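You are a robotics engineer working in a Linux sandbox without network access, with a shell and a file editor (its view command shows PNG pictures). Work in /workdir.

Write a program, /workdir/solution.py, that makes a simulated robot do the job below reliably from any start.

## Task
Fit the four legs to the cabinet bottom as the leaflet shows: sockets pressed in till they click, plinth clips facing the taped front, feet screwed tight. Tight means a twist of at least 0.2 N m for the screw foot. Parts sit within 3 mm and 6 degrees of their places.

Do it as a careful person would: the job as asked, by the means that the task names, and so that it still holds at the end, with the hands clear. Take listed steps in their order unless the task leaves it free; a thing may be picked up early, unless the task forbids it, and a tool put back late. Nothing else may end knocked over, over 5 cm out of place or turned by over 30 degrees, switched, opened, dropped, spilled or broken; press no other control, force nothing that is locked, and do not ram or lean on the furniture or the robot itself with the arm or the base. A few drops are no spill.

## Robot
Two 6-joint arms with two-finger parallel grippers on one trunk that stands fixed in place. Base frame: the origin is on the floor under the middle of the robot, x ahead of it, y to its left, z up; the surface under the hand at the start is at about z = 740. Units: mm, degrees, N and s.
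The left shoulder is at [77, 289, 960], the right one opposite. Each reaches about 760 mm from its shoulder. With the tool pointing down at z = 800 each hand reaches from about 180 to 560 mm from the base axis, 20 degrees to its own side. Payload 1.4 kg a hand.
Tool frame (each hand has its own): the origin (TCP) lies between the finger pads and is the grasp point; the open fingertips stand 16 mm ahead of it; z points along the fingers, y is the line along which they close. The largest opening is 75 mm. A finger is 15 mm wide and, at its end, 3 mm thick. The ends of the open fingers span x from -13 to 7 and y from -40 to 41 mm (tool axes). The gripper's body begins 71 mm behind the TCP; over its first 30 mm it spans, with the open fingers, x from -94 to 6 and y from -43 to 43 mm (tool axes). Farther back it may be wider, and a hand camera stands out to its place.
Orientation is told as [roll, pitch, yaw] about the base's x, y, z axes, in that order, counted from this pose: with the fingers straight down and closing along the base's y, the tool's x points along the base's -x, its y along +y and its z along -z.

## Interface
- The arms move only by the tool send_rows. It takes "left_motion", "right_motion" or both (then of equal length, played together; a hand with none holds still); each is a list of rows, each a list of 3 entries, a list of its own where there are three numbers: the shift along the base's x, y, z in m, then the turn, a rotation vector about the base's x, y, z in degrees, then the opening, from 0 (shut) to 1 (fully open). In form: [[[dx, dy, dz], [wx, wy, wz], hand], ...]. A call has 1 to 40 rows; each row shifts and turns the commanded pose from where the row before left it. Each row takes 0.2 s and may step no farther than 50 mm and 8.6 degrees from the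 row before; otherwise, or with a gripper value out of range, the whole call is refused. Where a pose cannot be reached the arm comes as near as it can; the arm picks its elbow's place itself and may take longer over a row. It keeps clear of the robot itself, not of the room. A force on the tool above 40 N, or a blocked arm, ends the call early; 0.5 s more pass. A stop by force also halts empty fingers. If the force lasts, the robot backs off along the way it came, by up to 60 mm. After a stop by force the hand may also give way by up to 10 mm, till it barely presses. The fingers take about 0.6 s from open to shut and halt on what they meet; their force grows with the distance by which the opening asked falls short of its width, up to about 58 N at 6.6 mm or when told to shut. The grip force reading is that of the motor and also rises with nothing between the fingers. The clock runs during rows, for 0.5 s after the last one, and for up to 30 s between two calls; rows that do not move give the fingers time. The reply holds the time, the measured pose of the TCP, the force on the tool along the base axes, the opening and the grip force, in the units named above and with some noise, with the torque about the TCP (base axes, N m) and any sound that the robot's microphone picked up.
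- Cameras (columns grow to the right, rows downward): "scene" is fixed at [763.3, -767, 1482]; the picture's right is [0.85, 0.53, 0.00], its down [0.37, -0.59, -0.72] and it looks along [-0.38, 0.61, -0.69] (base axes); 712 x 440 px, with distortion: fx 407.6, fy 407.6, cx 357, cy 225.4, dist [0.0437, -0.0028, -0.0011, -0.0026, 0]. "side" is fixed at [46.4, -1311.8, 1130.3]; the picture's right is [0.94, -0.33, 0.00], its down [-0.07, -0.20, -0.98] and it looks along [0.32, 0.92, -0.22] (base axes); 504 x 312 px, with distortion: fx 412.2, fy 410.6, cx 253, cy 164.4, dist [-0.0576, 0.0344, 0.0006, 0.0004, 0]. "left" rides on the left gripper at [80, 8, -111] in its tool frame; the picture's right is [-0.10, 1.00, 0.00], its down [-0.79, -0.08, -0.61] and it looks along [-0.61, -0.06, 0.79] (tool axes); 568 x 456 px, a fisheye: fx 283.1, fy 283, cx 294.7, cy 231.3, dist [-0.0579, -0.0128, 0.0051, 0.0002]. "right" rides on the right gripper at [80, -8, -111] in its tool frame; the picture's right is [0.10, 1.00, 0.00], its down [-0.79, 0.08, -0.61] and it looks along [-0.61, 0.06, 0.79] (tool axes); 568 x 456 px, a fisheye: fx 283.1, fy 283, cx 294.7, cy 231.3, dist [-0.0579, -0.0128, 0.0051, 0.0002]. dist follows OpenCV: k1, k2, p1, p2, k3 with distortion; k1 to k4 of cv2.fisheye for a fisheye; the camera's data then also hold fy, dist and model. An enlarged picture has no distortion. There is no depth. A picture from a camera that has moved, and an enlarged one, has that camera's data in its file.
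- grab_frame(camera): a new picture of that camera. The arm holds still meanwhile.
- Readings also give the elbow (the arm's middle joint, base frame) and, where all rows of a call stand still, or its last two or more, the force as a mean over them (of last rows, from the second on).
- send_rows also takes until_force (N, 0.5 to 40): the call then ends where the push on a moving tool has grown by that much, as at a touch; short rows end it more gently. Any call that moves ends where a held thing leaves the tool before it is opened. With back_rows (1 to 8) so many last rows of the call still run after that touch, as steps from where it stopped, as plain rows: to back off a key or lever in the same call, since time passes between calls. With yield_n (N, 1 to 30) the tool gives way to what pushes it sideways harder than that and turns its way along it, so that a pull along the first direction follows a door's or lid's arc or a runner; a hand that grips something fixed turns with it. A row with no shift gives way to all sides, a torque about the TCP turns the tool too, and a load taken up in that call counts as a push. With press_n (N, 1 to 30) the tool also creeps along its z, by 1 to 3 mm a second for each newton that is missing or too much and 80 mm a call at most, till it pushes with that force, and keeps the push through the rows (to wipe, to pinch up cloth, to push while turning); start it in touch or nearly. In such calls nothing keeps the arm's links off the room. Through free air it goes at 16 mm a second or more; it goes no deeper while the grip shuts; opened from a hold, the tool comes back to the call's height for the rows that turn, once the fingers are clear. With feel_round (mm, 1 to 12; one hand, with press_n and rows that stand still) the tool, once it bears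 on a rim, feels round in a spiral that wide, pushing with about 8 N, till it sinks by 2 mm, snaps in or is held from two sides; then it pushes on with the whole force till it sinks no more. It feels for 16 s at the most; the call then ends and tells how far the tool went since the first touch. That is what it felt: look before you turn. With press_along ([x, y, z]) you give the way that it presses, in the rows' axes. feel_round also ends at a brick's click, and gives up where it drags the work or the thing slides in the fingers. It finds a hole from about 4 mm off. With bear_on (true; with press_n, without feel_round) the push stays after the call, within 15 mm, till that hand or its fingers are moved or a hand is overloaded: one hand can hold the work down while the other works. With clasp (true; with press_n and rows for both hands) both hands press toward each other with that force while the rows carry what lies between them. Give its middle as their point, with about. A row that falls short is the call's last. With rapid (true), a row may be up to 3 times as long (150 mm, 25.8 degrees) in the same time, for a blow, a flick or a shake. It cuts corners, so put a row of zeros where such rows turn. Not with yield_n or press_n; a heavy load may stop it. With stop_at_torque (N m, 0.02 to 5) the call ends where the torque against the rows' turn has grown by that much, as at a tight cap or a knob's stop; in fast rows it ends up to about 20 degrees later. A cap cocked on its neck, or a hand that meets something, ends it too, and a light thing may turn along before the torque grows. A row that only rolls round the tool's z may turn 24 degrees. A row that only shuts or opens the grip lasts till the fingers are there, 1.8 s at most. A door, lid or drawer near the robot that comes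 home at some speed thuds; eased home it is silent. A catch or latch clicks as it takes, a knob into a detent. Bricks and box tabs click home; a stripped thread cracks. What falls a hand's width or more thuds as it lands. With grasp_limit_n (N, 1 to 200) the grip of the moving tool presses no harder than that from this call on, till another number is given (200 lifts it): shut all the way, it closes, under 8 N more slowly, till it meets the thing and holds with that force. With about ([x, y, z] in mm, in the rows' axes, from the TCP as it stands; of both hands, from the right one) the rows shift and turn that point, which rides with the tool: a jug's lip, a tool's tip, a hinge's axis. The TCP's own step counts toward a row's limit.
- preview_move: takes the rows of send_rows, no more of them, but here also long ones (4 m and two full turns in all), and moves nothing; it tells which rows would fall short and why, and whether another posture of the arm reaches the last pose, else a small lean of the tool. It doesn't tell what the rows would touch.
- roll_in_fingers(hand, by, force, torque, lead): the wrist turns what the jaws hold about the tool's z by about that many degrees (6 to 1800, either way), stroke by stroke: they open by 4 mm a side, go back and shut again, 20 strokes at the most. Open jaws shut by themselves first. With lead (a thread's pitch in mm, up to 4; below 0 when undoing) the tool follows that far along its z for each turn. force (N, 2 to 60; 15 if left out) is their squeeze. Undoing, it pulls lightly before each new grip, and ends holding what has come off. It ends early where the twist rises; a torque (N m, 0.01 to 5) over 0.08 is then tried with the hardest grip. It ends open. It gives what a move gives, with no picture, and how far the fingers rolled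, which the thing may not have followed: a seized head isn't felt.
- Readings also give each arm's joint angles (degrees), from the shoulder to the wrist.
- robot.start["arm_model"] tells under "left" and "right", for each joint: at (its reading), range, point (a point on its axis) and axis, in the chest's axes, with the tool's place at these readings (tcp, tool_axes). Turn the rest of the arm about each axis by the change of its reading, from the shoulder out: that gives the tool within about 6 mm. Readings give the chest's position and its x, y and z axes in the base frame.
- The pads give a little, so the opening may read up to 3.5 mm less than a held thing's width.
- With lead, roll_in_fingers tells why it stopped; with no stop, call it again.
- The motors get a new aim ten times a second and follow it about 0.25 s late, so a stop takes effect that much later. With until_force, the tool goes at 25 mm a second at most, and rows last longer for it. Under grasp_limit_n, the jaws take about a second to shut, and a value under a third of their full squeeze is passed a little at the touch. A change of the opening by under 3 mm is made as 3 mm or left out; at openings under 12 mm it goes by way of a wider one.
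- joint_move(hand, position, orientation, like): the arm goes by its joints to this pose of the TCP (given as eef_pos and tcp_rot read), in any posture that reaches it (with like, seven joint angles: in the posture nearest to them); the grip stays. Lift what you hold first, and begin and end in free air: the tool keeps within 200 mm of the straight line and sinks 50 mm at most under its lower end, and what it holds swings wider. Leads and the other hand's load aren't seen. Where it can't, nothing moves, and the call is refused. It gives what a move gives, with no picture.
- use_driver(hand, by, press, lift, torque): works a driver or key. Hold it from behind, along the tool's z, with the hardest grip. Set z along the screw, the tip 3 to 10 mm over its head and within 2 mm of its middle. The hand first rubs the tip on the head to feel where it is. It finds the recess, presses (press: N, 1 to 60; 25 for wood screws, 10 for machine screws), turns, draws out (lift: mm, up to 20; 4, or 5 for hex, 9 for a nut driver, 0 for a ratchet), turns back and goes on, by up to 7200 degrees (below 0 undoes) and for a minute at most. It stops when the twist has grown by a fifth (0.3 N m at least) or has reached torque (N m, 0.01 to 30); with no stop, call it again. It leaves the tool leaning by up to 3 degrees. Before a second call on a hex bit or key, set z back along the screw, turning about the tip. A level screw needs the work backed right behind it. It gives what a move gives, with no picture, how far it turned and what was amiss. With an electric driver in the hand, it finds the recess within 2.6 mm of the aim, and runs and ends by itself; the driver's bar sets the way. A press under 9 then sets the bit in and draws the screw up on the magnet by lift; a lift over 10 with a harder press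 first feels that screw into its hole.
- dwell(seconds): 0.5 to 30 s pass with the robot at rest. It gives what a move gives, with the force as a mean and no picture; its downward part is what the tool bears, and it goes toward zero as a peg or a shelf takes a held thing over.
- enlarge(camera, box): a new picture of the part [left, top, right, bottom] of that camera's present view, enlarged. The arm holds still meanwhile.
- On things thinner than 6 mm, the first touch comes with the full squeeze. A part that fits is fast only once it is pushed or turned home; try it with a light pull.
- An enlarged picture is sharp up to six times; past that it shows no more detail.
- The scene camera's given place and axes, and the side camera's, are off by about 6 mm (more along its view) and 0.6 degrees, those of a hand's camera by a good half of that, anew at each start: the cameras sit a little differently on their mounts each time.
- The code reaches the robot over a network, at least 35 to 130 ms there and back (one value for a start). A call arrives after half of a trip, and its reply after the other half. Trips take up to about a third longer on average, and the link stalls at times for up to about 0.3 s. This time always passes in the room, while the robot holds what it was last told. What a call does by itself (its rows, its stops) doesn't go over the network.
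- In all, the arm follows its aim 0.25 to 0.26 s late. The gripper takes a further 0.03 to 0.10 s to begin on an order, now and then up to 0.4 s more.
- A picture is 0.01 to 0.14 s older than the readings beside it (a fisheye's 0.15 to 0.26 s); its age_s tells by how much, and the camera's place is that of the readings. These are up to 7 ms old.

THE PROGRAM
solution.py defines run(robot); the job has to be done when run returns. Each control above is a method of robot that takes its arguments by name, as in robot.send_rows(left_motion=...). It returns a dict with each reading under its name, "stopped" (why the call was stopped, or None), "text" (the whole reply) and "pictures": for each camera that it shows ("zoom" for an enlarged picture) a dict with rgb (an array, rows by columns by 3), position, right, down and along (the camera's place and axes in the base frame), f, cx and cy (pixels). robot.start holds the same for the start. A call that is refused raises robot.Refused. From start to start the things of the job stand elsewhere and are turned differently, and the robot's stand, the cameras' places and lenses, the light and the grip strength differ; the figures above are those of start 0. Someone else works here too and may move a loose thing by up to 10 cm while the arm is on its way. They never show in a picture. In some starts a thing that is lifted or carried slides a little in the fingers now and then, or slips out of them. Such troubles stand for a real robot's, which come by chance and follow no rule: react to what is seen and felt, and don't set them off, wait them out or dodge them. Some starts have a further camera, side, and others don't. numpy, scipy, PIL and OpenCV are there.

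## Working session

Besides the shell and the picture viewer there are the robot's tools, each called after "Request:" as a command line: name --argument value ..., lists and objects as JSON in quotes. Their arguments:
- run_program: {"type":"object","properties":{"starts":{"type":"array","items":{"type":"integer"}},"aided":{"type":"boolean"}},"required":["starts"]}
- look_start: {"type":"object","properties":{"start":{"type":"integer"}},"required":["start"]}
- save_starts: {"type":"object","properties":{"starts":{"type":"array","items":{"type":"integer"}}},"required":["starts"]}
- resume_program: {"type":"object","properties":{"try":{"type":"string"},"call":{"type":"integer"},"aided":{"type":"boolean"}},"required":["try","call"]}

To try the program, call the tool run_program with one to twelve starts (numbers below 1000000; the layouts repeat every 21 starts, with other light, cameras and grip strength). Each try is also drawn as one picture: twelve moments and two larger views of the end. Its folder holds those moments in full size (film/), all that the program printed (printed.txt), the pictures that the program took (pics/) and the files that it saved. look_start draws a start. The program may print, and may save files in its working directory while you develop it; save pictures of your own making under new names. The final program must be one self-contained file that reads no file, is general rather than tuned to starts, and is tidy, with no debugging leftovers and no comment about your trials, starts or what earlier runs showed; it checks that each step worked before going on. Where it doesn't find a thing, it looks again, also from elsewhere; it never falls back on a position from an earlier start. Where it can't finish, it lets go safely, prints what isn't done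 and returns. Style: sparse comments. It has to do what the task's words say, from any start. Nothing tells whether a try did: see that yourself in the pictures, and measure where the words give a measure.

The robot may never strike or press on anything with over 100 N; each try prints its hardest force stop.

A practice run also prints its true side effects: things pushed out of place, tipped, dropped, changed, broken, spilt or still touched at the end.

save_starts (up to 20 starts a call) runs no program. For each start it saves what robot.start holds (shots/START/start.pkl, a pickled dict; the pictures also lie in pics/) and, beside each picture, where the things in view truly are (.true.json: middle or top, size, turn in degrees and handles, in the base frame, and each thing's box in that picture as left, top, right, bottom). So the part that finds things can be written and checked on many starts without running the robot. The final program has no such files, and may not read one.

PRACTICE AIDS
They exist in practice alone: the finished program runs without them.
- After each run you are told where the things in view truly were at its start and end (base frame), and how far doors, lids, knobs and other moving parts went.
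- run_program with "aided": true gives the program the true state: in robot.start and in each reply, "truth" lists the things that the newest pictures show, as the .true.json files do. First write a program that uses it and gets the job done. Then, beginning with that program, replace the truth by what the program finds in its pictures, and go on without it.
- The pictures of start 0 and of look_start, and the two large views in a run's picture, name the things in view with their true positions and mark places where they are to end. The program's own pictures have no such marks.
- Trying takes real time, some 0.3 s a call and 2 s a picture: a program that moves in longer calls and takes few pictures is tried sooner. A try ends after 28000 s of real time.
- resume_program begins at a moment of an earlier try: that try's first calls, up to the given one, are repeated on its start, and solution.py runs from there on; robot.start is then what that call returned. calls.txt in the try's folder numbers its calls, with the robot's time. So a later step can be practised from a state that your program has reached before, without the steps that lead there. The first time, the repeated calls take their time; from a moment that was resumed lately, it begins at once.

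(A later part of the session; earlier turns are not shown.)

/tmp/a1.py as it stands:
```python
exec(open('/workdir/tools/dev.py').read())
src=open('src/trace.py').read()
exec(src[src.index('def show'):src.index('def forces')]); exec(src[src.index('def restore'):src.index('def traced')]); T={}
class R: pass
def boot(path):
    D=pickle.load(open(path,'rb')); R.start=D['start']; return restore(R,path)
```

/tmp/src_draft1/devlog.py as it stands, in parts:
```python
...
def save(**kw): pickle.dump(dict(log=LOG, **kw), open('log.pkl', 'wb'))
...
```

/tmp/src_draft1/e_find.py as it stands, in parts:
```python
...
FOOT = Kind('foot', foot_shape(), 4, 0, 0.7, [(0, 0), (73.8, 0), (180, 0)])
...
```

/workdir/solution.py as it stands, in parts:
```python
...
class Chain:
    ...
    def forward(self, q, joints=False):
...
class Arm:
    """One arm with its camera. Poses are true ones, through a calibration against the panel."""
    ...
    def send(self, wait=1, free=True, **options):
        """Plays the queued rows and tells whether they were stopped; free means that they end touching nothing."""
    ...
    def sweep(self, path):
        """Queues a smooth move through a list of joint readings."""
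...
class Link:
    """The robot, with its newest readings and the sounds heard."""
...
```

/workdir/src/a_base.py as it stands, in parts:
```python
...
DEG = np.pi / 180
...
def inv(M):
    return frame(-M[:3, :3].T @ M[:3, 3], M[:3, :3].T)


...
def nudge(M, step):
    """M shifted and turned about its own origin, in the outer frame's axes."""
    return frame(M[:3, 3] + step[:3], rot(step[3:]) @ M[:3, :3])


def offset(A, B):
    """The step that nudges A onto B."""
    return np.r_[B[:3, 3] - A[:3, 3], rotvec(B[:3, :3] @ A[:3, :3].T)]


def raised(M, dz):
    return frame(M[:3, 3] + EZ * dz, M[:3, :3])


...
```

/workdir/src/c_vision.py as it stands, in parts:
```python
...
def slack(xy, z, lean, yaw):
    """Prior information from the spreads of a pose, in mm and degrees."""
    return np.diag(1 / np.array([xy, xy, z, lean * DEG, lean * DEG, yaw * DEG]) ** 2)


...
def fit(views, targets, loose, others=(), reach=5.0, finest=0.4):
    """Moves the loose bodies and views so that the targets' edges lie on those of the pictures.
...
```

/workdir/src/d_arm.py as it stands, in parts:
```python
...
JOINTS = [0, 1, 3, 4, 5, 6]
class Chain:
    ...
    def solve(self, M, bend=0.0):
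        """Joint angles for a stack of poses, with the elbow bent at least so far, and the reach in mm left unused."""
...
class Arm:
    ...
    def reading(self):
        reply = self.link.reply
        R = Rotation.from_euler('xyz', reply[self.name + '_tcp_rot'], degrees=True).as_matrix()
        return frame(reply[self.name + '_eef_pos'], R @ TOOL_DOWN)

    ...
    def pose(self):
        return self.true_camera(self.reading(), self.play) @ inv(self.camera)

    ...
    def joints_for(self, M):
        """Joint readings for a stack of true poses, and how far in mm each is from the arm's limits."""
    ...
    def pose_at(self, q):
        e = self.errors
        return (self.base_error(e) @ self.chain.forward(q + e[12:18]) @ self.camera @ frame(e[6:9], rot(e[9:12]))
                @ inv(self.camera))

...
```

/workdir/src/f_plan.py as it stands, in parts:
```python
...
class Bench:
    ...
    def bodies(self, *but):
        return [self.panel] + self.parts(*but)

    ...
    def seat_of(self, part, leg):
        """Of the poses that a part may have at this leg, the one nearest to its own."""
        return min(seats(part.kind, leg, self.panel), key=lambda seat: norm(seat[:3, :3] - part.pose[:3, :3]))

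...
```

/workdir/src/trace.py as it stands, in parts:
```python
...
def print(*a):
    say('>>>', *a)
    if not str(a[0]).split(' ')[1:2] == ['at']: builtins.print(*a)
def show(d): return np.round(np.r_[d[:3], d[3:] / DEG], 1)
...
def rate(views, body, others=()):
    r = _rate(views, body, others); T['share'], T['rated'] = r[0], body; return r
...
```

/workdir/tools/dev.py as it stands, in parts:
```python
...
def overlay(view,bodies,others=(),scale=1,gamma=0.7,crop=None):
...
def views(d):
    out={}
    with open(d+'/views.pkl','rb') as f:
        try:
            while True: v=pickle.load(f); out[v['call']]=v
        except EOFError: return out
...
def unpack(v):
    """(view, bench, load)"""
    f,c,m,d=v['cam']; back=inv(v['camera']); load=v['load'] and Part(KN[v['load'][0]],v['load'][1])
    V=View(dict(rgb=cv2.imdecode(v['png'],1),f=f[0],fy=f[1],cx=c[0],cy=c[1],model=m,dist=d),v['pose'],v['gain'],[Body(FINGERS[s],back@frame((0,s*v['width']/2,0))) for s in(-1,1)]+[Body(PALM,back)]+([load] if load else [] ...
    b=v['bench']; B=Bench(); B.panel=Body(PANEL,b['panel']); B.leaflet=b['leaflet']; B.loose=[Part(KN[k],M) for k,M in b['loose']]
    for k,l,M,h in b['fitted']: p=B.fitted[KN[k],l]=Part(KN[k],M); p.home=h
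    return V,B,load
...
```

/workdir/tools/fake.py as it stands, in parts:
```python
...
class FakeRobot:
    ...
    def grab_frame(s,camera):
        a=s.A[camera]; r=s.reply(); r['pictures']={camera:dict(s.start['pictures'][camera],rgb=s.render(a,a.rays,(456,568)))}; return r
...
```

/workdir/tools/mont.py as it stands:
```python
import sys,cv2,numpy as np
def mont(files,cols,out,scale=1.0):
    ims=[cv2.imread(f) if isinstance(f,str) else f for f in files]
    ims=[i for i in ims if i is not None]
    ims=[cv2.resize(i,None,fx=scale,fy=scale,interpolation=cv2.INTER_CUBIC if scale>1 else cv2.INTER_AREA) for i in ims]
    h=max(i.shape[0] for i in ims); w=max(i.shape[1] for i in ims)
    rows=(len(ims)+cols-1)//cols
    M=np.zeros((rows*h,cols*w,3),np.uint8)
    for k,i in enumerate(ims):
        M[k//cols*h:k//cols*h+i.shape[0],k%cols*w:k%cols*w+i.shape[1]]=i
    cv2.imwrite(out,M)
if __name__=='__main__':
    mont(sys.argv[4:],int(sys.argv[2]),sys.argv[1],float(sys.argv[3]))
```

```bash
cd /workdir && cat > /tmp/a3.py <<'E'
exec(open('/tmp/a1.py').read())
job=boot('runs/018_start31/state0260.pkl'); L=pickle.load(open('runs/018_start31/log.pkl','rb'))
V=views('runs/018_start31'); ims=[]; arm=job.arms[1]
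rng=np.random.default_rng(0)
for c in (280,288):
    v,B,load=unpack(V[c]); P0=v.pose; bodies=B.bodies(); best=(-1e9,None)
    q0=arm.joints_for(P0@inv(arm.camera))[0]; base=arm.pose_at(q0)@arm.camera
    foot=B.fitted[FOOT,(92,104)]; foot.pose=raised(B.seat_of(foot,(92,104)),15.8)
    for k in range(40):
        v.pose=nudge(P0,np.r_[rng.normal(0,8,3),rng.normal(0,3,3)*DEG])
        fit([v],bodies,{v:slack(20,20,8,8)},(),20,2); fit([v],bodies,{v:slack(20,20,8,8)},(),5)
        m=sum(rate([v],b,bodies)[1] for b in bodies)
        if m>best[0]: best=(m,v.pose)
    v.pose=best[1]; print(c,best[0],show(offset(P0,v.pose)),(arm.joints_for(v.pose@inv(arm.camera))[0]-q0)/DEG)
    ims.append(cv2.resize(overlay(v,B.bodies()),(500,500)))
cv2.imwrite('v/m.png',np.hstack(ims))
E
python3 /tmp/a3.py
```

```text
280 447.45201726674674 [-8.1 -4.2 -5.8  0.3 -0.9  0.2] [-0.24 -6.24 13.01 -7.33 -0.15 -0.56]
288 96.86936959930554 [-29.4   5.1   6.   -5.3   1.7  -0.1] [ 2.67 -7.97 14.1  -4.32  5.08  2.21]
```

```bash
cd /workdir && awk '$1>=484 && $1<=506' runs/018_start24/dev.txt | cut -c1-170; echo; awk '$1>=355 && $1<=392' runs/018_start29/dev.txt | cut -c1-170; cat > /tmp/a5.py <<'E'
exec(open('/tmp/a1.py').read())
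for d in sorted(glob.glob('runs/018_start*')):
    job=boot(sorted(glob.glob(d+'/state*.pkl'))[0]); L=pickle.load(open(d+'/log.pkl','rb')); t0=0
    for n,name,k,r in L:
        if name!='send_rows' or 't' not in r: continue
        arm=job.arms[0 if 'left_motion' in k else 1]; job.link.reply=r; rows=k[arm.name+'_motion']
        q=np.array(r[arm.name+'_joint angles'])[JOINTS]; s=arm.chain.solve(arm.reading())[0]/DEG
        if abs(q-s).max()>0.45: print(d[-2:],n,arm.name,len(rows),'%.1f'%(r['t']-t0-0.2*len(rows)),q,s-q,r[arm.name+'_ft_force'])
        t0=r['t']
E
python3 /tmp/a5.py | head -70
```

```text
 487 1248  sink True [-0.1 -0.7 22.9 -0.1 -0.2  0.1] -> [-1.8 -0.8 16.3 -0.   0.3  0.1] calls 1 F[1.2 1.9 4.5] T0.00 w56.1
 488 1250  release (-93.7 -105.1 98.7 y35.6 l0.3) F[-0.4 -0.5  2.6] T0.07 w56.1
 490 1253  fitted [-0.2  1.6 17.2 -0.7  0.9 -2.7] 0.87 TRUE d[ 5.8 23.6 -1.2] y8.0 t1
 490 1253  stroke r(350 52 880 h154 t10 r0 room19) span 185
 492 1258  fitted [ 1.3  0.5 17.3 -0.5  0.   4.3] 0.78 TRUE d[ 4.7 24.7 -1.3] y8.0 t1
 496 1264  reach False [ 2.4  3.5 17.9  1.4 -1.3 -0.1]
 496 1264  release None F[2.3 1.3 6.8] T0.06 w75.0
 497 1267  tight False 16.0
 497 1267 >>> foot at (-92, -104): the foot does not turn with the fingers.
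 498 1267  fitted [-0.6 -1.  17.3  0.7 -0.6  6.4] 0.79 TRUE d[ 4.8 24.8 -1.3] y10.0 t1
 498 1267  stroke r(350 52 880 h154 t10 r0 room19) span 185
 500 1269  fitted [-0.8 -1.1 17.1  0.4 -0.5  4.5] 0.77 TRUE d[ 5.  24.7 -1.1] y10.0 t1
 504 1275  reach True [ 0.2 -0.1  0.5  0.  -0.   0.1]
 505 1276  squeeze True F[-0.9 -2.2 -0.3] T0.03 w55.6
 506 1283    turn 24 [ -3.9 175.3] F[-1.4 -0.4  2.7] T0.07 w55.6

 359  801  sink True [ 0.3 -0.5 22.1 -0.6 -0.1  0.1] -> [ 0.2 -0.  16.4  0.1 -0.7  0.1] calls 1 F[ 3.7 -1.8  4.7] T-0.01 w56.2
 360  804  release (88.7 106.5 97.2 y35.8 l0.9) F[-1.2 -0.6  2.2] T0.08 w56.2
 362  807  fitted [-3.1  1.2 16.5  0.2 -0.6  0.5] 0.86 TRUE d[ 30.9 -16.6  -0.5] y-127.0 t1
 362  807  stroke l(521 180 879 h55 t45 r0 room19) span 135
 364  811  fitted [-2.1  0.1 17.5  0.1 -0.6 -0.6] 0.90 TRUE d[ 29.9 -15.5  -1.5] y-127.0 t1
 367  816  reach False [-0.3 -1.8  7.3 -0.8 -0.8 -0.1]
 367  816  release None F[-2.4  1.6 -1. ] T-0.01 w74.9
 368  819  tight False 16.0
 368  819 >>> foot at (92, 104): the foot does not turn with the fingers.
 369  819  fitted [-2.8  0.5 15.9  0.  -0.3  0.2] 0.89 TRUE d[ 30.4 -16.    0.1] y-127.0 t1
 369  819  stroke l(521 180 879 h55 t45 r0 room19) span 135
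 371  820  fitted [-0.5 -0.9 18.3 -0.  -0.6 -1.6] 0.92 TRUE d[ 28.2 -14.6  -2.3] y-127.0 t1
 374  825  reach False [-0.1 -1.3  8.3 -0.5 -0.2 -0.3]
 374  825  release None F[-0.2  1.   1.2] T0.03 w74.9
 375  828  tight False 16.0
 375  828 >>> foot at (92, 104): the foot does not turn with the fingers.
 376  828  fitted [-1.2  0.1 18.  -0.2 -0.5 -1. ] 0.90 TRUE d[ 28.9 -15.7  -2. ] y-127.0 t1
 376  828  stroke l(521 180 879 h55 t45 r0 room19) span 135
 378  830  fitted [ 1.1 -1.9 19.1 -0.1 -0.6 -1.6] 0.91 TRUE d[ 26.6 -13.7  -3.1] y-127.0 t1
 381  835  reach True [-0.8  3.8  2.1  1.1 -0.4  0.2]
 382  836  squeeze True F[-2.9  0.3 -0.3] T0.00 w56.5
 383  841    turn 19 [  -3.1 -134.5] F[-5.1  0.8  4.4] T0.09 w56.5
 384  847    turn 24 [ -0.7 134.9] F[-1.7 -0.3  0.1] T-0.01 w55.4
 384  847  squeeze True F[-1.7 -0.3  0.1] T-0.01 w55.4
 385  852    turn 19 [  -2.9 -134.4] F[-5.1 -1.1  4.6] T0.02 w55.4
 386  859    turn 24 [  0.6 134.4] F[0.8 0.1 1.3] T0.00 w56.2
 386  859  squeeze True F[0.8 0.1 1.3] T0.00 w56.2
 387  864    turn 19 [  -2.7 -134.4] F[-2.4 -1.1  4.4] T0.06 w56.2
 388  870    turn 24 [  2.3 134.5] F[-0.6  2.1  0.7] T-0.01 w56.5
 388  870  squeeze True F[-0.6  2.1  0.7] T-0.01 w56.5
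 389  876    turn 19 [  -2.5 -134.2] F[-2.2 -0.3  4.5] T0.06 w56.5
 390  882    turn 24 [  0.5 134.3] F[-2.   2.1  0.3] T0.01 w55.4
 390  882  squeeze True F[-2.   2.1  0.3] T0.01 w55.4
 391  887    turn 19 [  -2.5 -134.5] F[-1.6 -0.1  4. ] T0.04 w55.1
 392  894    turn 24 [  0.1 134.2] F[-1.8  1.4  0.3] T-0.01 w56.5
 392  894  squeeze True F[-1.8  1.4  0.3] T-0.01 w56.5
21 464 left 30 -3.6 [ 32.4  70.   17.7  86.  136.7  78.2] [ 0.04 -0.41  0.95 -0.49 -0.02 -0.04] [-0.9, 1.3, 0.4]
24 380 right 12 0.8 [ 44.4  51.8  50.4  25.9 113.7  19.5] [-0.02  0.22 -0.48  0.32 -0.    0.01] [-0.7, -1.0, -0.2]
24 514 right 25 2.3 [50.5 50.9 51.2 77.5 98.2 87.2] [-0.02  0.2  -0.45  0.25 -0.01 -0.04] [-0.9, -0.2, 3.0]
24 538 right 12 0.7 [51.9 57.5 29.7 86.  94.7 29.4] [-0.04  0.26 -0.66  0.31 -0.01 -0.07] [-3.1, -2.0, -0.4]
27 336 left 3 0.9 [ 29.7  60.3  28.   78.9 137.2  74.9] [-0.04  0.31 -0.58  0.43 -0.04  0.03] [0.4, 0.5, 0.2]
29 299 right 13 1.0 [ 17.2  57.7  35.6  55.5  45.1 -51.7] [ 0.03  0.24 -0.49  0.32  0.01 -0.12] [1.6, 0.4, 0.5]
29 368 left 11 0.7 [ 23.9  58.6  27.3  86.4 131.1  72.9] [-0.03  0.34 -0.75  0.41 -0.05 -0.06] [0.5, 0.6, 1.7]
29 372 left 3 0.8 [ 23.5  58.9  30.6  83.8 131.9  73.3] [ 0.06  0.28 -0.53  0.28  0.03  0.04] [-1.0, 0.3, -0.2]
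29 379 left 3 0.9 [ 23.7  62.6  24.5  88.2 131.9  73.3] [ 0.   -0.25  0.6  -0.44  0.   -0.08] [-6.7, 4.8, -2.2]
29 380 left 3 0.6 [ 23.8  60.9  24.3  88.  131.4  73.3] [ 0.01  0.38 -0.7   0.35  0.08  0.06] [0.2, 0.3, 1.0]
31 279 right 19 1.0 [ 15.2  57.5  30.9  74.1  50.  -77.6] [-0.03  0.44 -0.74  0.42  0.04 -0.05] [2.1, 1.6, -1.0]
```

```bash
cd /workdir && cat > /tmp/a6.py <<'E'
exec(open('/tmp/a1.py').read())
def dump(s,a,b):
    d='runs/018_start%d'%s; job=boot(sorted(glob.glob(d+'/state*.pkl'))[0]); L=pickle.load(open(d+'/log.pkl','rb')); t0=0; prev=None
    for n,name,k,r in L:
        if name!='send_rows' or 't' not in r: continue
        arm=job.arms[0 if 'left_motion' in k else 1]; rows=k[arm.name+'_motion']
        if a<=n<=b:
            job.link.reply=prev; A=arm.reading(); job.link.reply=r; Bm=arm.reading(); C=A
            for p,w,o in rows: C=nudge(C,np.r_[np.array(p)*1000,np.array(w)*DEG])
            print(s,n,arm.name[0],len(rows),'%.1f'%(r['t']-t0-0.2*len(rows)),'asked',show(offset(A,C)),'got',show(offset(A,Bm)),np.array(r[arm.name+'_joint angles'])[JOINTS],r[arm.name+'_ft_force'], r.get('stopped'))
        t0=r['t']; prev=r
    return L
L=dump(24,489,504); print([r for n,_,_,r in L if n==496][0].keys())
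dump(29,361,382); dump(31,276,289)
E
python3 /tmp/a6.py; sed -n 494,498p runs/018_start24/calls.txt | cut -c1-300
```

```text
24 489 r 11 0.8 asked [ 8.5  6.  64.3  2.5 -1.6  0.6] got [ 2.2 -1.2 50.1 -0.   0.   0.1] [53.1 39.  58.4 63.7 96.4 22.5] [-2.0, -2.4, -0.2] None
24 491 r 20 0.8 asked [ 20.7  24.8  -4.8  -9.3 -10.3 117.5] got [ 20.9  24.   -3.1  -9.9 -11.  117.4] [ 53.4  54.6  30.9  87.6  77.7 -94.7] [2.0, 2.6, 1.3] None
24 493 r 4 0.7 asked [ 4.5 -7.   4.8 -0.5 -0.8 -0.5] got [ 2.3 -6.  -0.5 -0.8  0.1 -0.3] [ 53.   54.6  31.   88.4  78.1 -94.9] [-1.2, -0.2, -1.2] None
24 494 r 3 0.6 asked [ 3.2  2.5  2.3  0.7 -0.9 -0.1] got [ 3.8  2.5  6.5  1.  -1.  -0.1] [ 52.8  54.7  29.3  88.5  78.2 -94.9] [-1.9, -2.0, -1.4] None
24 495 r 3 0.6 asked [ 0.9  1.  -2.4 -0.1 -0.3  0.1] got [ 1.1  0.8 -2.1 -0.  -0.4  0.1] [ 52.9  54.4  30.5  87.4  78.5 -94.9] [-1.3, -1.4, -0.5] None
24 496 r 10 0.6 asked [-24.8 -18.5 -51.5  -5.2   5.3   0.1] got [-20.3 -19.1 -33.2  -4.5   3.7   0. ] [ 53.4  49.4  46.9  81.7  78.4 -94.5] [2.3, 1.3, 6.8] None
24 497 r 10 0.6 asked [25.5 23.1 62.5  6.9 -6.  -0.2] got [21.7 22.5 45.7  6.1 -4.9 -0.4] [ 53.1  53.8  28.9  87.5  78.7 -94.5] [-0.1, -0.5, -0.4] None
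24 499 r 5 0.8 asked [-14.   -7.6 -10.9  -2.3   2.9   0.8] got [-11.7  -7.7 -16.3  -2.9   3.1   0.8] [ 53.3  53.6  32.6  88.2  77.9 -94.9] [2.6, 2.7, 1.0] None
24 501 r 4 0.8 asked [ 0.9 -4.8 -3.1 -1.   0.  -0.8] got [-1.5 -3.7 -2.8 -0.8  0.5 -0.5] [ 53.2  52.9  34.6  87.8  78.  -94.4] [0.1, -0.1, -1.1] None
24 502 r 3 0.5 asked [ 3.7  1.1  3.7  0.6 -0.9  0.4] got [ 2.2  0.9  5.2  0.8 -0.7  0.2] [ 53.2  52.4  34.4  87.4  78.1 -94.8] [-1.3, -1.0, -1.0] None
24 503 r 3 0.6 asked [ 0.9 -1.3 -9.6 -1.2  0.6 -0.1] got [ 1.7  0.5 -6.4 -0.7  0.1  0. ] [ 53.1  53.8  33.2  87.9  78.5 -94.8] [-3.1, -2.0, -1.8] None
24 504 r 8 0.6 asked [-20.1 -13.8 -36.8  -2.7   3.3   0. ] got [-17.5 -17.  -42.9  -3.8   3.4   0.2] [ 53.5  49.2  51.2  79.5  78.1 -94.7] [2.2, 3.1, 0.3] None
dict_keys(['stopped', 't', 'left_eef_pos', 'left_tcp_rot', 'left_ft_force', 'left_ft_torque', 'left_gripper_width', 'left_grip_force', 'left_joint angles', 'left_elbow', 'right_eef_pos', 'right_tcp_rot', 'right_ft_force', 'right_ft_torque', 'right_gripper_width', 'right_grip_force', 'right_joint angles', 'right_elbow', "right joints allow a turn about the tool's z of", 'chest position', 'chest axes', 'truth'])
29 361 l 12 0.8 asked [17.4 -6.4 81.5 -1.4 -6.5  0.7] got [-0.2 -1.6 51.5 -0.3 -0.3  0.2] [ 10.1  21.7 102.5   5.2  72.2 -12.6] [0.1, 0.5, -0.9] None
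29 363 l 16 1.1 asked [-5.5  3.6 -7.8  5.1 13.6 85.4] got [-2.2  4.1 -0.7  4.8 13.2 85.4] [ 23.4  58.5  30.9  84.3 131.8  72.7] [-5.8, 5.2, -0.4] None
29 365 l 3 0.8 asked [ 0.1 -3.7  0.3 -0.1 -0.2 -0.4] got [-1.5 -1.3 -2.7  0.2  0.3 -0.1] [ 23.6  58.3  32.   83.9 131.8  72.8] [9.4, -6.0, 1.7] None
29 366 l 3 0.6 asked [ 1.6 -2.3  3.3 -0.3 -0.7 -0.2] got [ 1.3 -3.6  4.  -0.3 -0.6 -0.2] [ 23.9  59.   29.8  84.9 131.8  73. ] [0.1, -0.7, 1.4] None
29 367 l 8 0.6 asked [  1.9   3.7 -39.8  -1.2  -0.6   0.7] got [  0.3   1.6 -39.3  -1.   -0.5   0.5] [ 23.6  54.5  47.1  71.4 131.2  73.2] [-2.4, 1.6, -1.0] None
29 368 l 11 0.7 asked [-2.5 -3.5 50.1  0.1  0.4 -0.8] got [ 0.1 -3.3 52.4 -0.2 -0.3 -0.6] [ 23.9  58.6  27.3  86.4 131.1  72.9] [0.5, 0.6, 1.7] None
29 370 l 3 0.9 asked [  1.7   8.1 -12.8   1.1   0.3   1.3] got [ -1.4   6.8 -15.1   1.1   1.3   0.8] [ 23.4  58.6  30.8  84.8 131.6  73.3] [-2.6, 1.6, 0.0] None
29 372 l 3 0.8 asked [ 3.5 -4.1 -0.1 -0.3 -0.7 -0.3] got [ 4.3 -2.6 -0.8 -0.1 -1.  -0. ] [ 23.5  58.9  30.6  83.8 131.9  73.3] [-1.0, 0.3, -0.2] None
29 373 l 3 0.6 asked [-2.3 -1.7  8.8 -0.2 -0.6 -0.3] got [-1.8 -0.5  4.  -0.2 -0.2 -0.2] [ 23.7  58.1  31.3  83.7 131.8  73.4] [0.2, 0.2, 0.0] None
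29 374 l 8 0.7 asked [ -0.5  -3.1 -48.3  -0.1   1.5  -0.7] got [  0.   -3.1 -39.3  -0.3   0.9  -0.6] [ 23.8  56.1  43.9  73.4 131.2  72.8] [-0.2, 1.0, 1.2] None
29 375 l 11 0.6 asked [-3.3  4.5 49.5  0.   0.5  0.5] got [-2.4  2.5 48.  -0.3 -0.2  0.2] [ 23.6  59.2  26.7  87.2 130.9  72.8] [5.5, -2.4, 2.6] None
29 377 l 3 0.9 asked [ 4.5  2.4 -8.5  0.9 -0.3  0.5] got [ 3.4  2.3 -8.5  1.   0.1  0.5] [ 23.4  60.9  25.7  87.2 131.8  73.1] [2.1, -0.6, 1.1] None
29 379 l 3 0.9 asked [-0.7 -2.9 -3.3  0.1  0.3 -0.3] got [-1.8 -1.5 -9.7  0.5  1.2 -0.2] [ 23.7  62.6  24.5  88.2 131.9  73.3] [-6.7, 4.8, -2.2] None
29 380 l 3 0.6 asked [-0.2 -3.2 13.7 -1.5 -1.5 -0.2] got [ 1.3 -2.9 14.9 -1.2 -1.7 -0.1] [ 23.8  60.9  24.3  88.  131.4  73.3] [0.2, 0.3, 1.0] None
29 381 l 9 0.7 asked [  2.7   5.3 -52.1   1.2   0.7   0. ] got [  1.2   6.4 -50.7   1.7   0.3   0.2] [ 23.5  56.7  44.6  72.7 132.9  73.1] [-7.3, 3.3, -1.8] None
29 382 l 2 0.8 asked [0. 0. 0. 0. 0. 0.] got [ 2.2 -2.3  2.5 -0.8  0.2 -0.4] [ 23.4  57.2  42.9  73.3 132.1  72.5] [-2.9, 0.3, -0.3] None
31 276 r 8 0.6 asked [-11.    0.7 -13.3  -0.9   5.1 -40.3] got [  1.8   6.1  -2.2   2.4   2.1 -39.4] [ 25.3  44.4  62.   48.  101.8  35.1] [-5.5, -2.9, 2.7] None
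31 277 r 11 0.9 asked [13.3  4.8 68.5  1.5 -3.2  0.7] got [ 2.3 -1.3 51.7  0.2 -0.2  0.2] [ 25.   45.6  48.2  60.3 101.4  34.6] [-12.0, -5.1, -4.4] None
31 279 r 19 1.0 asked [ -8.8 -13.7 -10.6   5.9 -16.6 105.4] got [ 23.5  -2.1  -7.6  -1.4 -24.3 105.5] [ 15.2  57.5  30.9  74.1  50.  -77.6] [2.1, 1.6, -1.0] None
31 281 r 15 0.9 asked [-140.6  -11.4   55.   -15.1   22.5  -71.8] got [-170.   -20.5   54.2  -10.7   30.9  -72. ] [25.4 17.3 80.3 62.8 81.4  7.1] [2.7, 1.6, 2.6] None
31 283 r 13 2.9 asked [-160.8 -345.6  -16.9   -9.    11.   -61.7] got [-161.9 -347.   -19.8   -9.    11.5  -61.8] [-41.2  -7.6 110.5  67.7  90.    0.3] [1.5, -0.7, 0.2] None
31 284 l 18 0.7 asked [ 195.1 -458.1    5.6   -2.    -8.6  -64.8] got [ 196.2 -456.7    9.2   -2.3   -8.7  -64.6] [32.2 34.8 55.2 71.8 89.5  3.2] [-1.1, 1.3, -0.3] None
31 286 l 16 0.9 asked [-196.7  457.    -7.1    1.8    8.1   64.3] got [-196.6  453.4   -8.7    1.8    8.6   64.1] [-48.3   1.5 100.8  67.9  88.4 -13.3] [1.1, 1.8, 0.7] None
31 287 r 22 0.8 asked [301.  358.7 -40.5  18.5 -36.3 133.2] got [333.4 366.7 -31.6   8.1 -43.4 134.4] [ 15.   57.1  31.2  73.5  50.  -77.3] [-12.4, -1.1, -5.8] None
31 289 r 22 1.1 asked [-329.4 -367.9   39.4   -8.    41.8 -135.1] got [-361.3 -377.9   33.7    2.7   48.3 -135.3] [-53.8  -9.6 112.   69.2  80.7  -6.5] [1.8, -3.0, 2.5] None
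494 1260.4 s send_rows
495 1261.6 s send_rows
496 1264.2 s send_rows
497 1266.8 s send_rows
498 1266.8 s enlarge
```

```bash
cd /workdir && cat > /tmp/a7.py <<'E'
exec(open('/tmp/a1.py').read())
np.set_printoptions(precision=0,suppress=True,linewidth=220)
for d in sorted(glob.glob('runs/01[678]_start*')):
    try: job=boot(sorted(glob.glob(d+'/state*.pkl'))[0]); L=pickle.load(open(d+'/log.pkl','rb'))
    except Exception as e: continue
    C={}
    for arm in job.arms: job.link.reply=R.start; C[arm]=arm.reading()
    if L[0][0]!=1: continue
    for n,name,k,r in L:
        if name!='send_rows' or 't' not in r: continue
        arm=job.arms[0 if 'left_motion' in k else 1]; rows=k[arm.name+'_motion']; job.link.reply=r
        for p,w,o in rows: C[arm]=nudge(C[arm],np.r_[np.array(p)*1000,np.array(w)*DEG])
        if r.get('stopped'): C[arm]=arm.reading(); continue
        q,sp=arm.chain.solve(C[arm]); q=q/DEG; got=np.array(r[arm.name+'_joint angles'])[JOINTS]
        if abs(q-got).max()>5.5 and rows[-1][2]>0 and np.abs(rows[-1][0]).max()==0: print(d[5:],n,arm.name[0],len(rows),'asked',q,'got',got,'sp%.0f'%sp,show(offset(C[arm],arm.reading())))
E
python3 /tmp/a7.py | head -120
```

```text
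016_start4 340 r 7 asked [  9.  56.  42.  63.  36. -64.] got [ 10.  53.  49.  60.  37. -65.] sp16 [-8. -3. -9. -2.  0. -0.]
016_start4 342 r 5 asked [ 10.  56.  42.  63.  36. -64.] got [ 10.  53.  48.  60.  37. -65.] sp16 [-7. -4. -8. -2. -0. -0.]
016_start4 350 r 2 asked [  9.  56.  42.  63.  35. -64.] got [ 10.  53.  48.  60.  37. -65.] sp15 [-7. -1. -9. -2. -0.  0.]
016_start4 352 r 3 asked [ 10.  55.  43.  63.  35. -64.] got [ 10.  53.  49.  60.  37. -65.] sp17 [-7. -2. -9. -2. -0.  0.]
016_start4 354 r 12 asked [  9.  54.  45.  63.  35. -64.] got [ 10.  52.  51.  59.  37. -65.] sp19 [ -7.  -1. -14.  -2.  -0.   0.]
016_start4 363 r 11 asked [ 27.  55.  36.  66. 122.  51.] got [ 27.  53.  42.  63. 121.  51.] sp10 [ -7.  -2. -10.   0.   1.  -0.]
016_start4 365 r 21 asked [ 10.  54.  43.  60.  37. -65.] got [ 10.  51.  49.  57.  38. -65.] sp17 [-8.  0. -3. -2. -0. -0.]
016_start4 370 r 12 asked [  9.  55.  44.  64.  36. -66.] got [  9.  52.  51.  60.  37. -66.] sp18 [ -7.   0. -11.  -1.   0.   0.]
016_start4 372 r 6 asked [  9.  56.  42.  62.  36. -65.] got [ 10.  53.  48.  60.  37. -65.] sp16 [-7. -2. -8. -2. -0.  0.]
016_start4 374 r 2 asked [ 10.  56.  42.  63.  35. -64.] got [ 10.  53.  48.  60.  37. -65.] sp15 [-6. -2. -6. -2. -0. -0.]
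016_start4 378 r 12 asked [  9.  55.  44.  63.  35. -65.] got [ 10.  52.  50.  60.  37. -65.] sp18 [-7. -1. -8. -2. -0.  0.]
016_start4 380 r 7 asked [  9.  56.  42.  63.  36. -65.] got [ 10.  53.  47.  60.  37. -65.] sp15 [-8. -1. -5. -2. -0.  0.]
016_start4 382 r 2 asked [  9.  56.  41.  64.  35. -64.] got [ 10.  53.  48.  60.  37. -65.] sp15 [-7. -1. -8. -2. -0.  0.]
016_start4 386 r 11 asked [  9.  56.  42.  64.  35. -66.] got [ 10.  54.  48.  61.  37. -66.] sp16 [ -7.  -0. -13.  -2.   1.   0.]
016_start4 390 r 13 asked [  9.  55.  43.  61.  36. -65.] got [ 10.  52.  50.  58.  38. -65.] sp16 [-8. -0. -4. -2. -0.  0.]
016_start4 480 r 15 asked [ 9. 58. 55. 83. 65. 92.] got [ 9. 55. 61. 79. 64. 91.] sp33 [-9.  1. -3.  2. -0. -0.]
016_start4 482 r 9 asked [ 9. 59. 54. 83. 65. 91.] got [ 9. 57. 60. 80. 64. 91.] sp32 [-7. -1. -3.  2. -0. -0.]
018_start21 464 l 30 asked [  24.   74.   14.  141.   91. -176.] got [ 32.  70.  18.  86. 137.  78.] sp-182 [  -5.    9.  -58.   -3.    7. -108.]
018_start21 465 l 18 asked [-20.  37.  68. 140. 120. 128.] got [-34.  -2. 102.  76.  91.   4.] sp57 [  1.   3. -47. -60. -41. -79.]
018_start24 491 r 20 asked [ 53.  58.  25.  91.  77. -95.] got [ 53.  55.  31.  88.  78. -95.] sp2 [ 1. -2.  0.  0. -1. -0.]
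018_start31 279 r 19 asked [ 15.  58.  30.  84.  50. -78.] got [ 15.  58.  31.  74.  50. -78.] sp5 [34. 10.  4.  2. -8. -0.]
018_start31 287 r 22 asked [ 15.  58.  31.  83.  50. -78.] got [ 15.  57.  31.  74.  50. -77.] sp6 [35.  8. 10.  2. -9. -0.]
018_start34 175 l 11 asked [ 43.  50.  62.  67.  80. -87.] got [ 44.  49.  68.  63.  83. -86.] sp45 [ -7.   4. -14.   2.  -2.  -0.]
```

```bash
cd /workdir && cat > /tmp/a3.py <<'E'
exec(open('/tmp/a1.py').read())
job=boot('runs/018_start31/state0260.pkl'); L=pickle.load(open('runs/018_start31/log.pkl','rb'))
V=views('runs/018_start31'); ims=[]; arm=job.arms[1]
rng=np.random.default_rng(0)
for c in (280,288):
    v,B,load=unpack(V[c]); P0=v.pose; bodies=B.bodies(); best=(-1e9,None)
    q0=arm.joints_for(P0@inv(arm.camera))[0]; base=arm.pose_at(q0)@arm.camera
    foot=B.fitted[FOOT,(92,104)]; foot.pose=raised(B.seat_of(foot,(92,104)),15.8)
    for k in range(0,20,1):
        v.pose=arm.pose_at(q0+np.eye(6)[3]*k*DEG)@arm.camera
        fit([v],bodies,{v:slack(20,20,8,8)},(),12,2); fit([v],bodies,{v:slack(20,20,8,8)},(),5)
        m=sum(rate([v],b,bodies)[1] for b in bodies)
        if m>best[0]: best=(m,v.pose)
    v.pose=best[1]; print(c,best[0],show(offset(P0,v.pose)),(arm.joints_for(v.pose@inv(arm.camera))[0]-q0)/DEG)
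    ims.append(cv2.resize(overlay(v,B.bodies()),(500,500)))
cv2.imwrite('v/m.png',np.hstack(ims))
for n,name,k,r in L:
    if n in (276,277,279,281,287,289): print({a:b for a,b in r.items() if 'right' in a and 'elbow' not in a})
E
python3 /tmp/a3.py; grep -h "joints allow" -r runs/018_start31/calls.txt | head -3
```

```text
280 446.85936067923717 [-8.1 -4.2 -5.8  0.3 -0.9  0.2] [-0.24 -6.23 13.01 -7.33 -0.15 -0.56]
288 -15.175890440567246 [-35.6 -31.2  12.5   0.9  -1.8  -1.4] [ -2.63 -16.85  27.17 -11.3   -0.68  -1.47]
{'right_eef_pos': [541.8, -82.4, 902.8], 'right_tcp_rot': [6.3, -27.3, -14.0], 'right_ft_force': [-5.5, -2.9, 2.7], 'right_ft_torque': [0.08, -0.1, 0.16], 'right_gripper_width': 56.5, 'right_grip_force': 50.5, 'right_joint angles': [25.3, 44.4, 0.0, 62.0, 48.0, 101.8, 35.1], "right joints allow a turn about the tool's z of": [80.0, -160.0]}
{'right_eef_pos': [544.1, -83.7, 954.5], 'right_tcp_rot': [6.6, -27.4, -13.9], 'right_ft_force': [-12.0, -5.1, -4.4], 'right_mean force': [-7.06, -3.69, -2.32], 'right_ft_torque': [-0.04, -0.15, 0.0], 'right_gripper_width': 74.5, 'right_grip_force': 0.1, 'right_joint angles': [25.0, 45.6, 0.0, 48.2, 60.3, 101.4, 34.6], "right joints allow a turn about the tool's z of": [80.0, -160.0]}
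{'right_eef_pos': [567.6, -85.8, 946.9], 'right_tcp_rot': [-12.4, -41.5, 103.9], 'right_ft_force': [2.1, 1.6, -1.0], 'right_mean force': [2.4, 2.1, -1.57], 'right_ft_torque': [0.18, -0.73, -0.04], 'right_gripper_width': 74.5, 'right_grip_force': 0.0, 'right_joint angles': [15.2, 57.5, 0.0, 30.9, 74.1, 50.0, -77.6], "right joints allow a turn about the tool's z of": [0.0, -40.0]}
{'right_eef_pos': [397.6, -106.3, 1001.1], 'right_tcp_rot': [11.0, -18.4, 18.0], 'right_ft_force': [2.7, 1.6, 2.6], 'right_mean force': [4.4, 1.1, 2.41], 'right_ft_torque': [0.01, 0.0, 0.02], 'right_gripper_width': 74.5, 'right_grip_force': 0.2, 'right_joint angles': [25.4, 17.3, 0.0, 80.3, 62.8, 81.4, 7.1], "right joints allow a turn about the tool's z of": [110.0, -130.0]}
{'right_eef_pos': [569.0, -86.6, 949.6], 'right_tcp_rot': [-13.1, -41.6, 104.0], 'right_ft_force': [-12.4, -1.1, -5.8], 'right_mean force': [-11.4, -1.07, -4.97], 'right_ft_torque': [0.21, -0.93, -0.03], 'right_gripper_width': 74.5, 'right_grip_force': 0.1, 'right_joint angles': [15.0, 57.1, 0.0, 31.2, 73.5, 50.0, -77.3], "right joints allow a turn about the tool's z of": [10.0, -40.0]}
{'right_eef_pos': [207.7, -464.5, 983.3], 'right_tcp_rot': [8.3, -9.4, -47.3], 'right_ft_force': [1.8, -3.0, 2.5], 'right_ft_torque': [0.05, 0.01, 0.02], 'right_gripper_width': 74.5, 'right_grip_force': 0.0, 'right_joint angles': [-53.8, -9.6, 0.0, 112.0, 69.2, 80.7, -6.5], "right joints allow a turn about the tool's z of": [130.0, -120.0]}
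```

```bash
cd /workdir && cat > /tmp/a8.py <<'E'
import pickle,glob,numpy as np
J=[0,1,3,4,5,6]; out=[]
for f in glob.glob('/workdir/runs/*/log.pkl'):
    try: L=pickle.load(open(f,'rb'))
    except Exception: continue
    if not isinstance(L,list): continue
    for e in L:
        r=e[3]
        for h in ('left','right'):
            k=h+" joints allow a turn about the tool's z of"
            if k in r: out.append([*np.array(r[h+'_joint angles'])[J],*r[k],h=='left',*r[h+'_ft_torque']])
A=np.array(out); np.save('/tmp/allow.npy',A); print(A.shape)
np.set_printoptions(precision=0,suppress=True,linewidth=200)
hi=A[:,5]+A[:,6]; lo=A[:,5]+A[:,7]
print(np.percentile(hi,[1,5,50,95,100]),np.percentile(lo,[0,5,50,95,99]))
odd=(hi<104)|(lo>-104); print(odd.sum())
B=np.c_[A[odd][:,:6],hi[odd],lo[odd],A[odd][:,8]]
_,i=np.unique((B[:,[3,4,6,7]]/6).round(),axis=0,return_index=True)
B=B[i]; print(B[np.argsort(B[:,4])][:90])
E
python3 /tmp/a8.py
```

```text
Traceback (most recent call last):
  File "/tmp/a8.py", line 11, in <module>
    if k in r: out.append([*np.array(r[h+'_joint angles'])[J],*r[k],h=='left',*r[h+'_ft_torque']])
       ^^^^^^
TypeError: argument of type 'float' is not iterable
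```

```bash
cd /workdir && sed -i 's/^        r=e\[3\]/        r=e[3] if len(e)>3 and isinstance(e[3],dict) else {}/' /tmp/a8.py && python3 /tmp/a8.py
```

```text
(6707, 12)
[-94. -30. 119. 269. 350.] [-350. -251. -117.   34.   77.]
3363
[[  -5.   11.  108.   72.   34.  -98.  -78. -328.    1.]
 [   2.   52.   50.   43.   34.  -56.  -16. -116.    0.]
 [  -5.   10.  108.   72.   34.  -98.  -88. -328.    1.]
 [   2.   53.   49.   45.   35.  -56.  -16. -116.    0.]
 [  24.   57.   70.   56.   36.  -77.  -37. -277.    1.]
 [  24.   53.   65.   63.   36.  -77.  -37. -277.    1.]
 [  -3.   57.   41.   76.   36.  -87.  -67. -117.    0.]
 [   0.    6.  114.   60.   36.  -80.  -50. -290.    1.]
 [  10.   54.   55.   50.   37.  -65.    5. -115.    0.]
 [  10.   55.   42.   62.   37.  -65.  -45. -115.    0.]
 [  20.   48.   59.   71.   37.  -95.  -75. -165.    1.]
 [  10.   53.   48.   61.   37.  -65.  -15. -115.    0.]
 [   9.   53.   46.   61.   37.  -65.  -35. -115.    0.]
 [  20.   48.   60.   70.   37.  -94.  -74. -174.    1.]
 [  24.   55.   69.   57.   37.  -77.  -37. -277.    1.]
 [  24.   30.  115.   31.   37.  -83.  -53. -293.    1.]
 [  10.   52.   48.   60.   38.  -65.  -25. -115.    0.]
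 [  12.   56.   51.   47.   38.  -58.   -8. -118.    0.]
 [  12.   56.   54.   44.   38.  -58.    2. -118.    0.]
 [  12.   56.   53.   44.   38.  -58.   12. -118.    0.]
 [  13.   56.   42.   57.   38.  -57.  -37. -117.    0.]
 [  12.   56.   53.   44.   38.  -58.   -8. -118.    0.]
 [ -21.   31.  113.   51.   38. -106.  -96. -336.    1.]
 [  18.   51.   54.   74.   38. -100.  -90. -140.    1.]
 [  24.   28.  111.   40.   38.  -84.  -54. -294.    1.]
 [  15.   50.   55.   77.   38. -104.  -94. -144.    1.]
 [ -20.   35.  107.   57.   39. -110. -110. -350.    1.]
 [ -20.   29.  116.   46.   39. -102.  -92. -332.    1.]
 [ -20.   36.  117.   36.   40. -102.  -92. -332.    1.]
 [   2.   43.   58.   77.   40.  -86.  -56. -146.    1.]
 [   2.   45.   55.   80.   40.  -87.  -57. -137.    1.]
 [ -19.   29.  115.   44.   40. -102.  -92. -332.    1.]
 [ -20.   37.  116.   41.   40. -104.  -94. -334.    1.]
 [   8.    1.  118.   66.   40. -109. -109. -349.    1.]
 [ -19.   32.  114.   46.   41. -103.  -93. -333.    1.]
 [  35.   59.   62.   65.   41.   82.  292.   52.    1.]
 [  35.   60.   63.   63.   41.   83.  293.   53.    1.]
 [   7.   71.   21.   54.   41.  -49.   21.  -49.    1.]
 [   8.    3.  127.   26.   41.  -55.    5. -235.    1.]
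 [  11.   51.   55.   79.   42.  -89.  -49. -109.    0.]
 [   7.   61.   31.   53.   42.  -50.   10.  -60.    1.]
 [   7.   29.   87.   41.   43.  -55.    5. -235.    1.]
 [   8.   47.   66.   44.   43.  -61.  -11. -241.    1.]
 [   8.   47.   64.   46.   43.  -62.  -12. -252.    1.]
 [   8.   47.   65.   46.   43.  -62.  -12. -242.    1.]
 [  14.   10.  111.   24.   43.  -40.   30. -200.    1.]
 [   4.   51.   55.   63.   44.  -70.  -30. -260.    1.]
 [   8.   46.   94.   62.   44.   61.  251.   11.    1.]
 [ -19.   52.   78.   47.   44.  -83.  -53. -293.    1.]
 [   9.   42.   65.   45.   44.  -55.    5. -235.    1.]
 [ -19.   48.   75.   53.   44.  -82.  -52. -292.    1.]
 [   9.   44.   74.   34.   44.  -54.    6. -234.    1.]
 [  17.   56.   50.   43.   45.  -52.   -2. -112.    0.]
 [   8.   44.   93.   66.   45.   61.  251.   11.    1.]
 [   9.   44.   74.   34.   45.  -54.    6. -234.    1.]
 [  17.   56.   51.   42.   45.  -53.    7. -113.    0.]
 [ -19.   48.   75.   53.   45.  -82.  -52. -292.    1.]
 [   5.   52.   58.   60.   45.  -69.  -29. -259.    1.]
 [  17.   58.   36.   56.   45.  -52.  -42. -112.    0.]
 [  17.   56.   49.   44.   45.  -52.   -2. -112.    0.]
 [  17.   56.   48.   44.   45.  -52.  -12. -112.    0.]
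 [  17.   57.   47.   46.   45.  -52.  -12. -112.    0.]
 [   9.   42.   76.   31.   46.  -51.    9. -231.    1.]
 [   7.   53.   64.   14.   46.  -28.   62. -178.    1.]
 [  -2.   -1.  115.   67.   46.  -97.  -77. -327.    1.]
 [  22.    6.  139.   -3.   46.  -37.   43. -197.    1.]
 [  10.   42.   77.   30.   46.  -50.   10. -220.    1.]
 [  -0.   48.   60.   80.   46.  -97.  -47. -117.    0.]
 [  12.   42.   74.   31.   46.  -51.    9. -221.    1.]
 [  10.   51.   68.   14.   47.  -33.   47. -183.    1.]
 [  10.   -3.  117.   57.   47.  -82.  -52. -292.    1.]
 [  10.   51.   68.   14.   47.  -33.   47. -183.    1.]
 [  11.   50.   62.   51.   47.  -64.  -14. -254.    1.]
 [  11.   50.   58.   56.   47.  -65.  -15. -255.    1.]
 [  -5.    2.  112.   71.   47. -104.  -94. -334.    1.]
 [  11.   53.   59.   32.   47.  -41.   29. -201.    1.]
 [  -5.    2.  112.   71.   47. -103.  -93. -333.    1.]
 [   8.   54.   60.   18.   47.  -28.   62. -178.    1.]
 [  10.   41.   79.   28.   47.  -48.   12. -218.    1.]
 [  18.   57.   42.   81.   47.  -84.  -74. -114.    0.]
 [  20.   67.   50.   54.   48.  103.  133.   93.    1.]
 [  20.   64.   44.   63.   48.  103.  123.   93.    1.]
 [  14.   59.   46.   37.   49.  -40.   10. -110.    0.]
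 [  10.   40.   81.   25.   49.  -44.   26. -214.    1.]
 [  12.   72.   48.   21.   49.  -35.   25. -115.    0.]
 [  20.   67.   46.   61.   49.  102.  122.   92.    1.]
 [  15.   60.   33.   49.   49.  -40.  -30. -110.    0.]
 [ -10.   28.  115.   11.   49.  -56.    4. -236.    1.]
 [  10.   40.   81.   24.   49.  -42.   28. -202.    1.]
 [  20.   70.   52.   50.   49.  103.  143.   93.    1.]]
```

```bash
cd /workdir && ls runs/018_start31/film; python3 tools/mont.py v/m.png 2 1 runs/018_start31/film/0[5-8]*.png; python3 -c "
import cv2;print(cv2.imread('/workdir/v/m.png').shape)"
```

```text
00_0s.png
01_40s.png
02_71s.png
03_116s.png
04_154s.png
05_221s.png
06_274s.png
07_381s.png
08_472s.png
09_651s.png
10_769s.png
11_902s.png
(800, 1280, 3)
```

View /workdir/v/m.png

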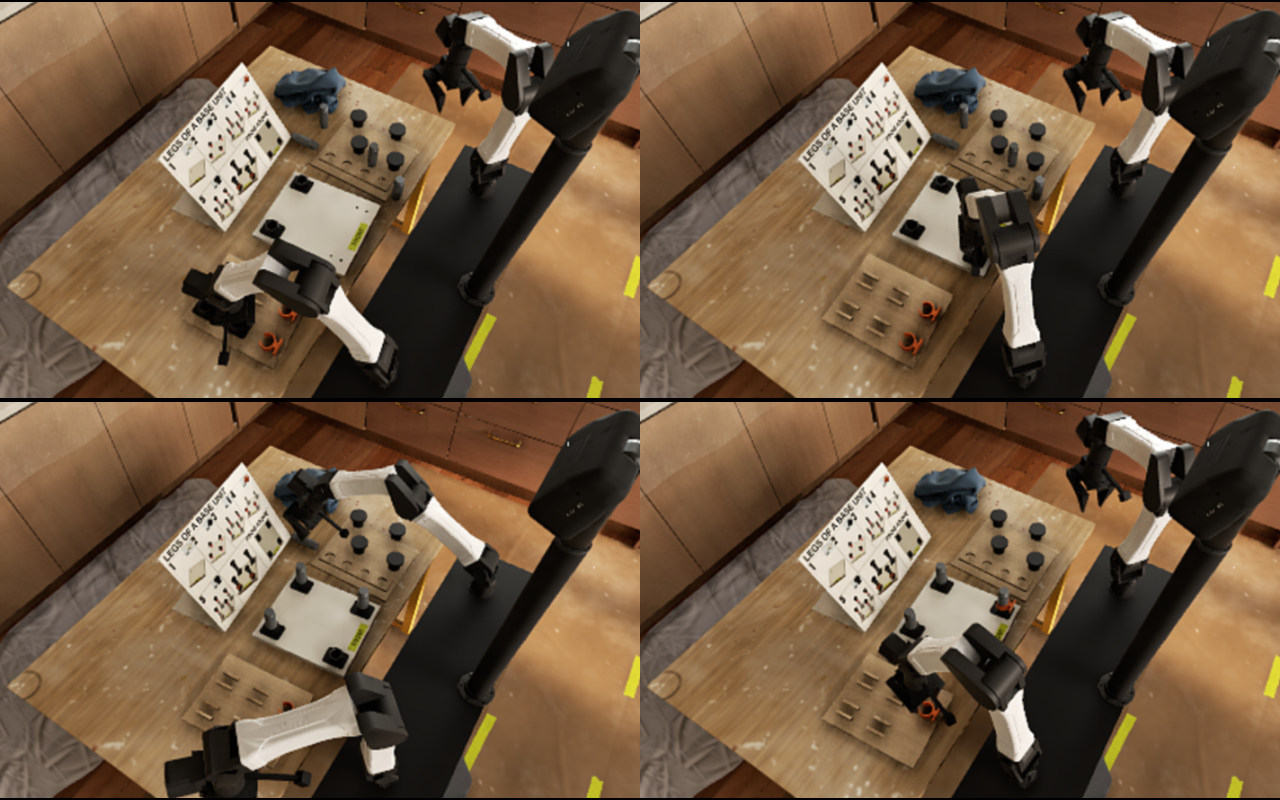

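```bash
cd /workdir && cat > src/e11.py <<'E'
def run(robot):
    np.set_printoptions(precision=1, suppress=True, linewidth=200)
    link = Link(robot); arm = Arm(link, 'right'); f = open('dev.txt', 'w')
    def go(q, tag=''):
        q = np.array(q, float) * DEG
        try: arm.sweep([q]).send(2)
        except Trouble as t: tag += str(t)[:80]
        r = link.reply; got = np.array(r['right_joint angles'])[JOINTS]
        print(q / DEG, got - q / DEG, r['right_ft_force'], r['right_ft_torque'], tag, file=f, flush=True)
        return got - q / DEG
    def preview(q):
        step = offset(arm.chain.forward(arm.command), arm.chain.forward(np.array(q, float) * DEG))
        r = robot.preview_move(right_motion=[[(step[:3] / 1000).tolist(), (step[3:] / DEG).tolist(), 1.0]])
        print('   PREVIEW', q, r['text'][:400].replace('\n', ' | '), [k for k in r if k != 'text'], file=f, flush=True)
    go((-30, 30, 50, 60, 70, -60))
    preview((-30, 30, 50, 84, 50, -78))
    for j4 in (60, 70, 76, 84): go((-30, 30, 50, j4, 50, -78))
    go((-30, 45, 30, 60, 50, -78))
    for j4 in (70, 76, 84): go((-30, 56, 30, j4, 50, -78))
    robot.grab_frame(camera='scene')
    go((-30, 20, 50, 50, 90, -78))
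    for j5 in (35, 50, 130, 145):
        for j6 in (-110, -70, -30, 30, 70, 110):
            go((-30, 20, 50, 50, j5, j6))
            for j4 in (70, 85):
                if abs(go((-30, 20, 50, j4, j5, j6))).max() > 3:
                    preview((-30, 20, 50, j4, j5, j6)); break
            go((-30, 20, 50, 50, j5, j6))
E
cat src/[a-d]_*.py src/e11.py > solution.py; python3 -m py_compile solution.py
```

```text
(no output)
```

Request:
run_program --starts '[31]' --aided true

```text
start 31: the program ran to its end; ended at 245 s after 114 calls; force stops 0; side effects: none; picture: runs/019_start31/film.png
truly, at the start (base frame, mm): bottom panel middle [433.0, -17.0, 749.0], turned -84.0 degrees; leg tube middle [276.0, -225.0, 788.0], turned -112.0 degrees; leg tube middle [402.0, -293.0, 797.0], turned 100.0 degrees; leg tube middle [630.0, -363.0, 788.0], turned 35.0 degrees; leg tube middle [639.0, -258.0, 756.0], turned 90.0 degrees; plinth clip middle [337.0, 361.0, 759.0], turned -85.0 degrees; plinth clip middle [345.0, 266.0, 759.0], turned -85.0 degrees; leg socket middle [529.0, 377.0, 770.0], turned -85.0 degrees; leg socket middle [537.0, 282.0, 770.0], turned -85.0 degrees; leg socket middle [432.0, 369.0, 770.0], turned -85.0 degrees; leg socket middle [439.0, 274.0, 770.0], turned -85.0 degrees; screw foot middle [336.0, -325.0, 771.0], turned -90.0 degrees; screw foot middle [392.0, -450.0, 762.0], turned 169.0 degrees; screw foot middle [468.0, -325.0, 771.0], turned -90.0 degrees; screw foot middle [530.0, -428.0, 771.0], turned -82.0 degrees; leg board middle [435.0, -310.0, 749.0], turned -90.0 degrees
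truly, at the end (base frame, mm): bottom panel middle [433.0, -17.0, 749.0], turned -84.0 degrees; leg tube middle [276.0, -225.0, 788.0], turned -112.0 degrees; leg tube middle [402.0, -293.0, 797.0], turned 100.0 degrees; leg tube middle [630.0, -363.0, 788.0], turned 35.0 degrees; leg tube middle [639.0, -258.0, 756.0], turned 90.0 degrees; plinth clip middle [337.0, 361.0, 759.0], turned -85.0 degrees; plinth clip middle [345.0, 266.0, 759.0], turned -85.0 degrees; leg socket middle [529.0, 377.0, 770.0], turned -85.0 degrees; leg socket middle [537.0, 282.0, 770.0], turned -85.0 degrees; leg socket middle [432.0, 369.0, 770.0], turned -85.0 degrees; leg socket middle [439.0, 274.0, 770.0], turned -85.0 degrees; screw foot middle [336.0, -325.0, 771.0], turned -90.0 degrees; screw foot middle [392.0, -450.0, 762.0], turned 169.0 degrees; screw foot middle [468.0, -325.0, 771.0], turned -90.0 degrees; screw foot middle [530.0, -428.0, 771.0], turned -82.0 degrees; socket board middle [444.0, 310.0, 750.0], turned -85.0 degrees
```

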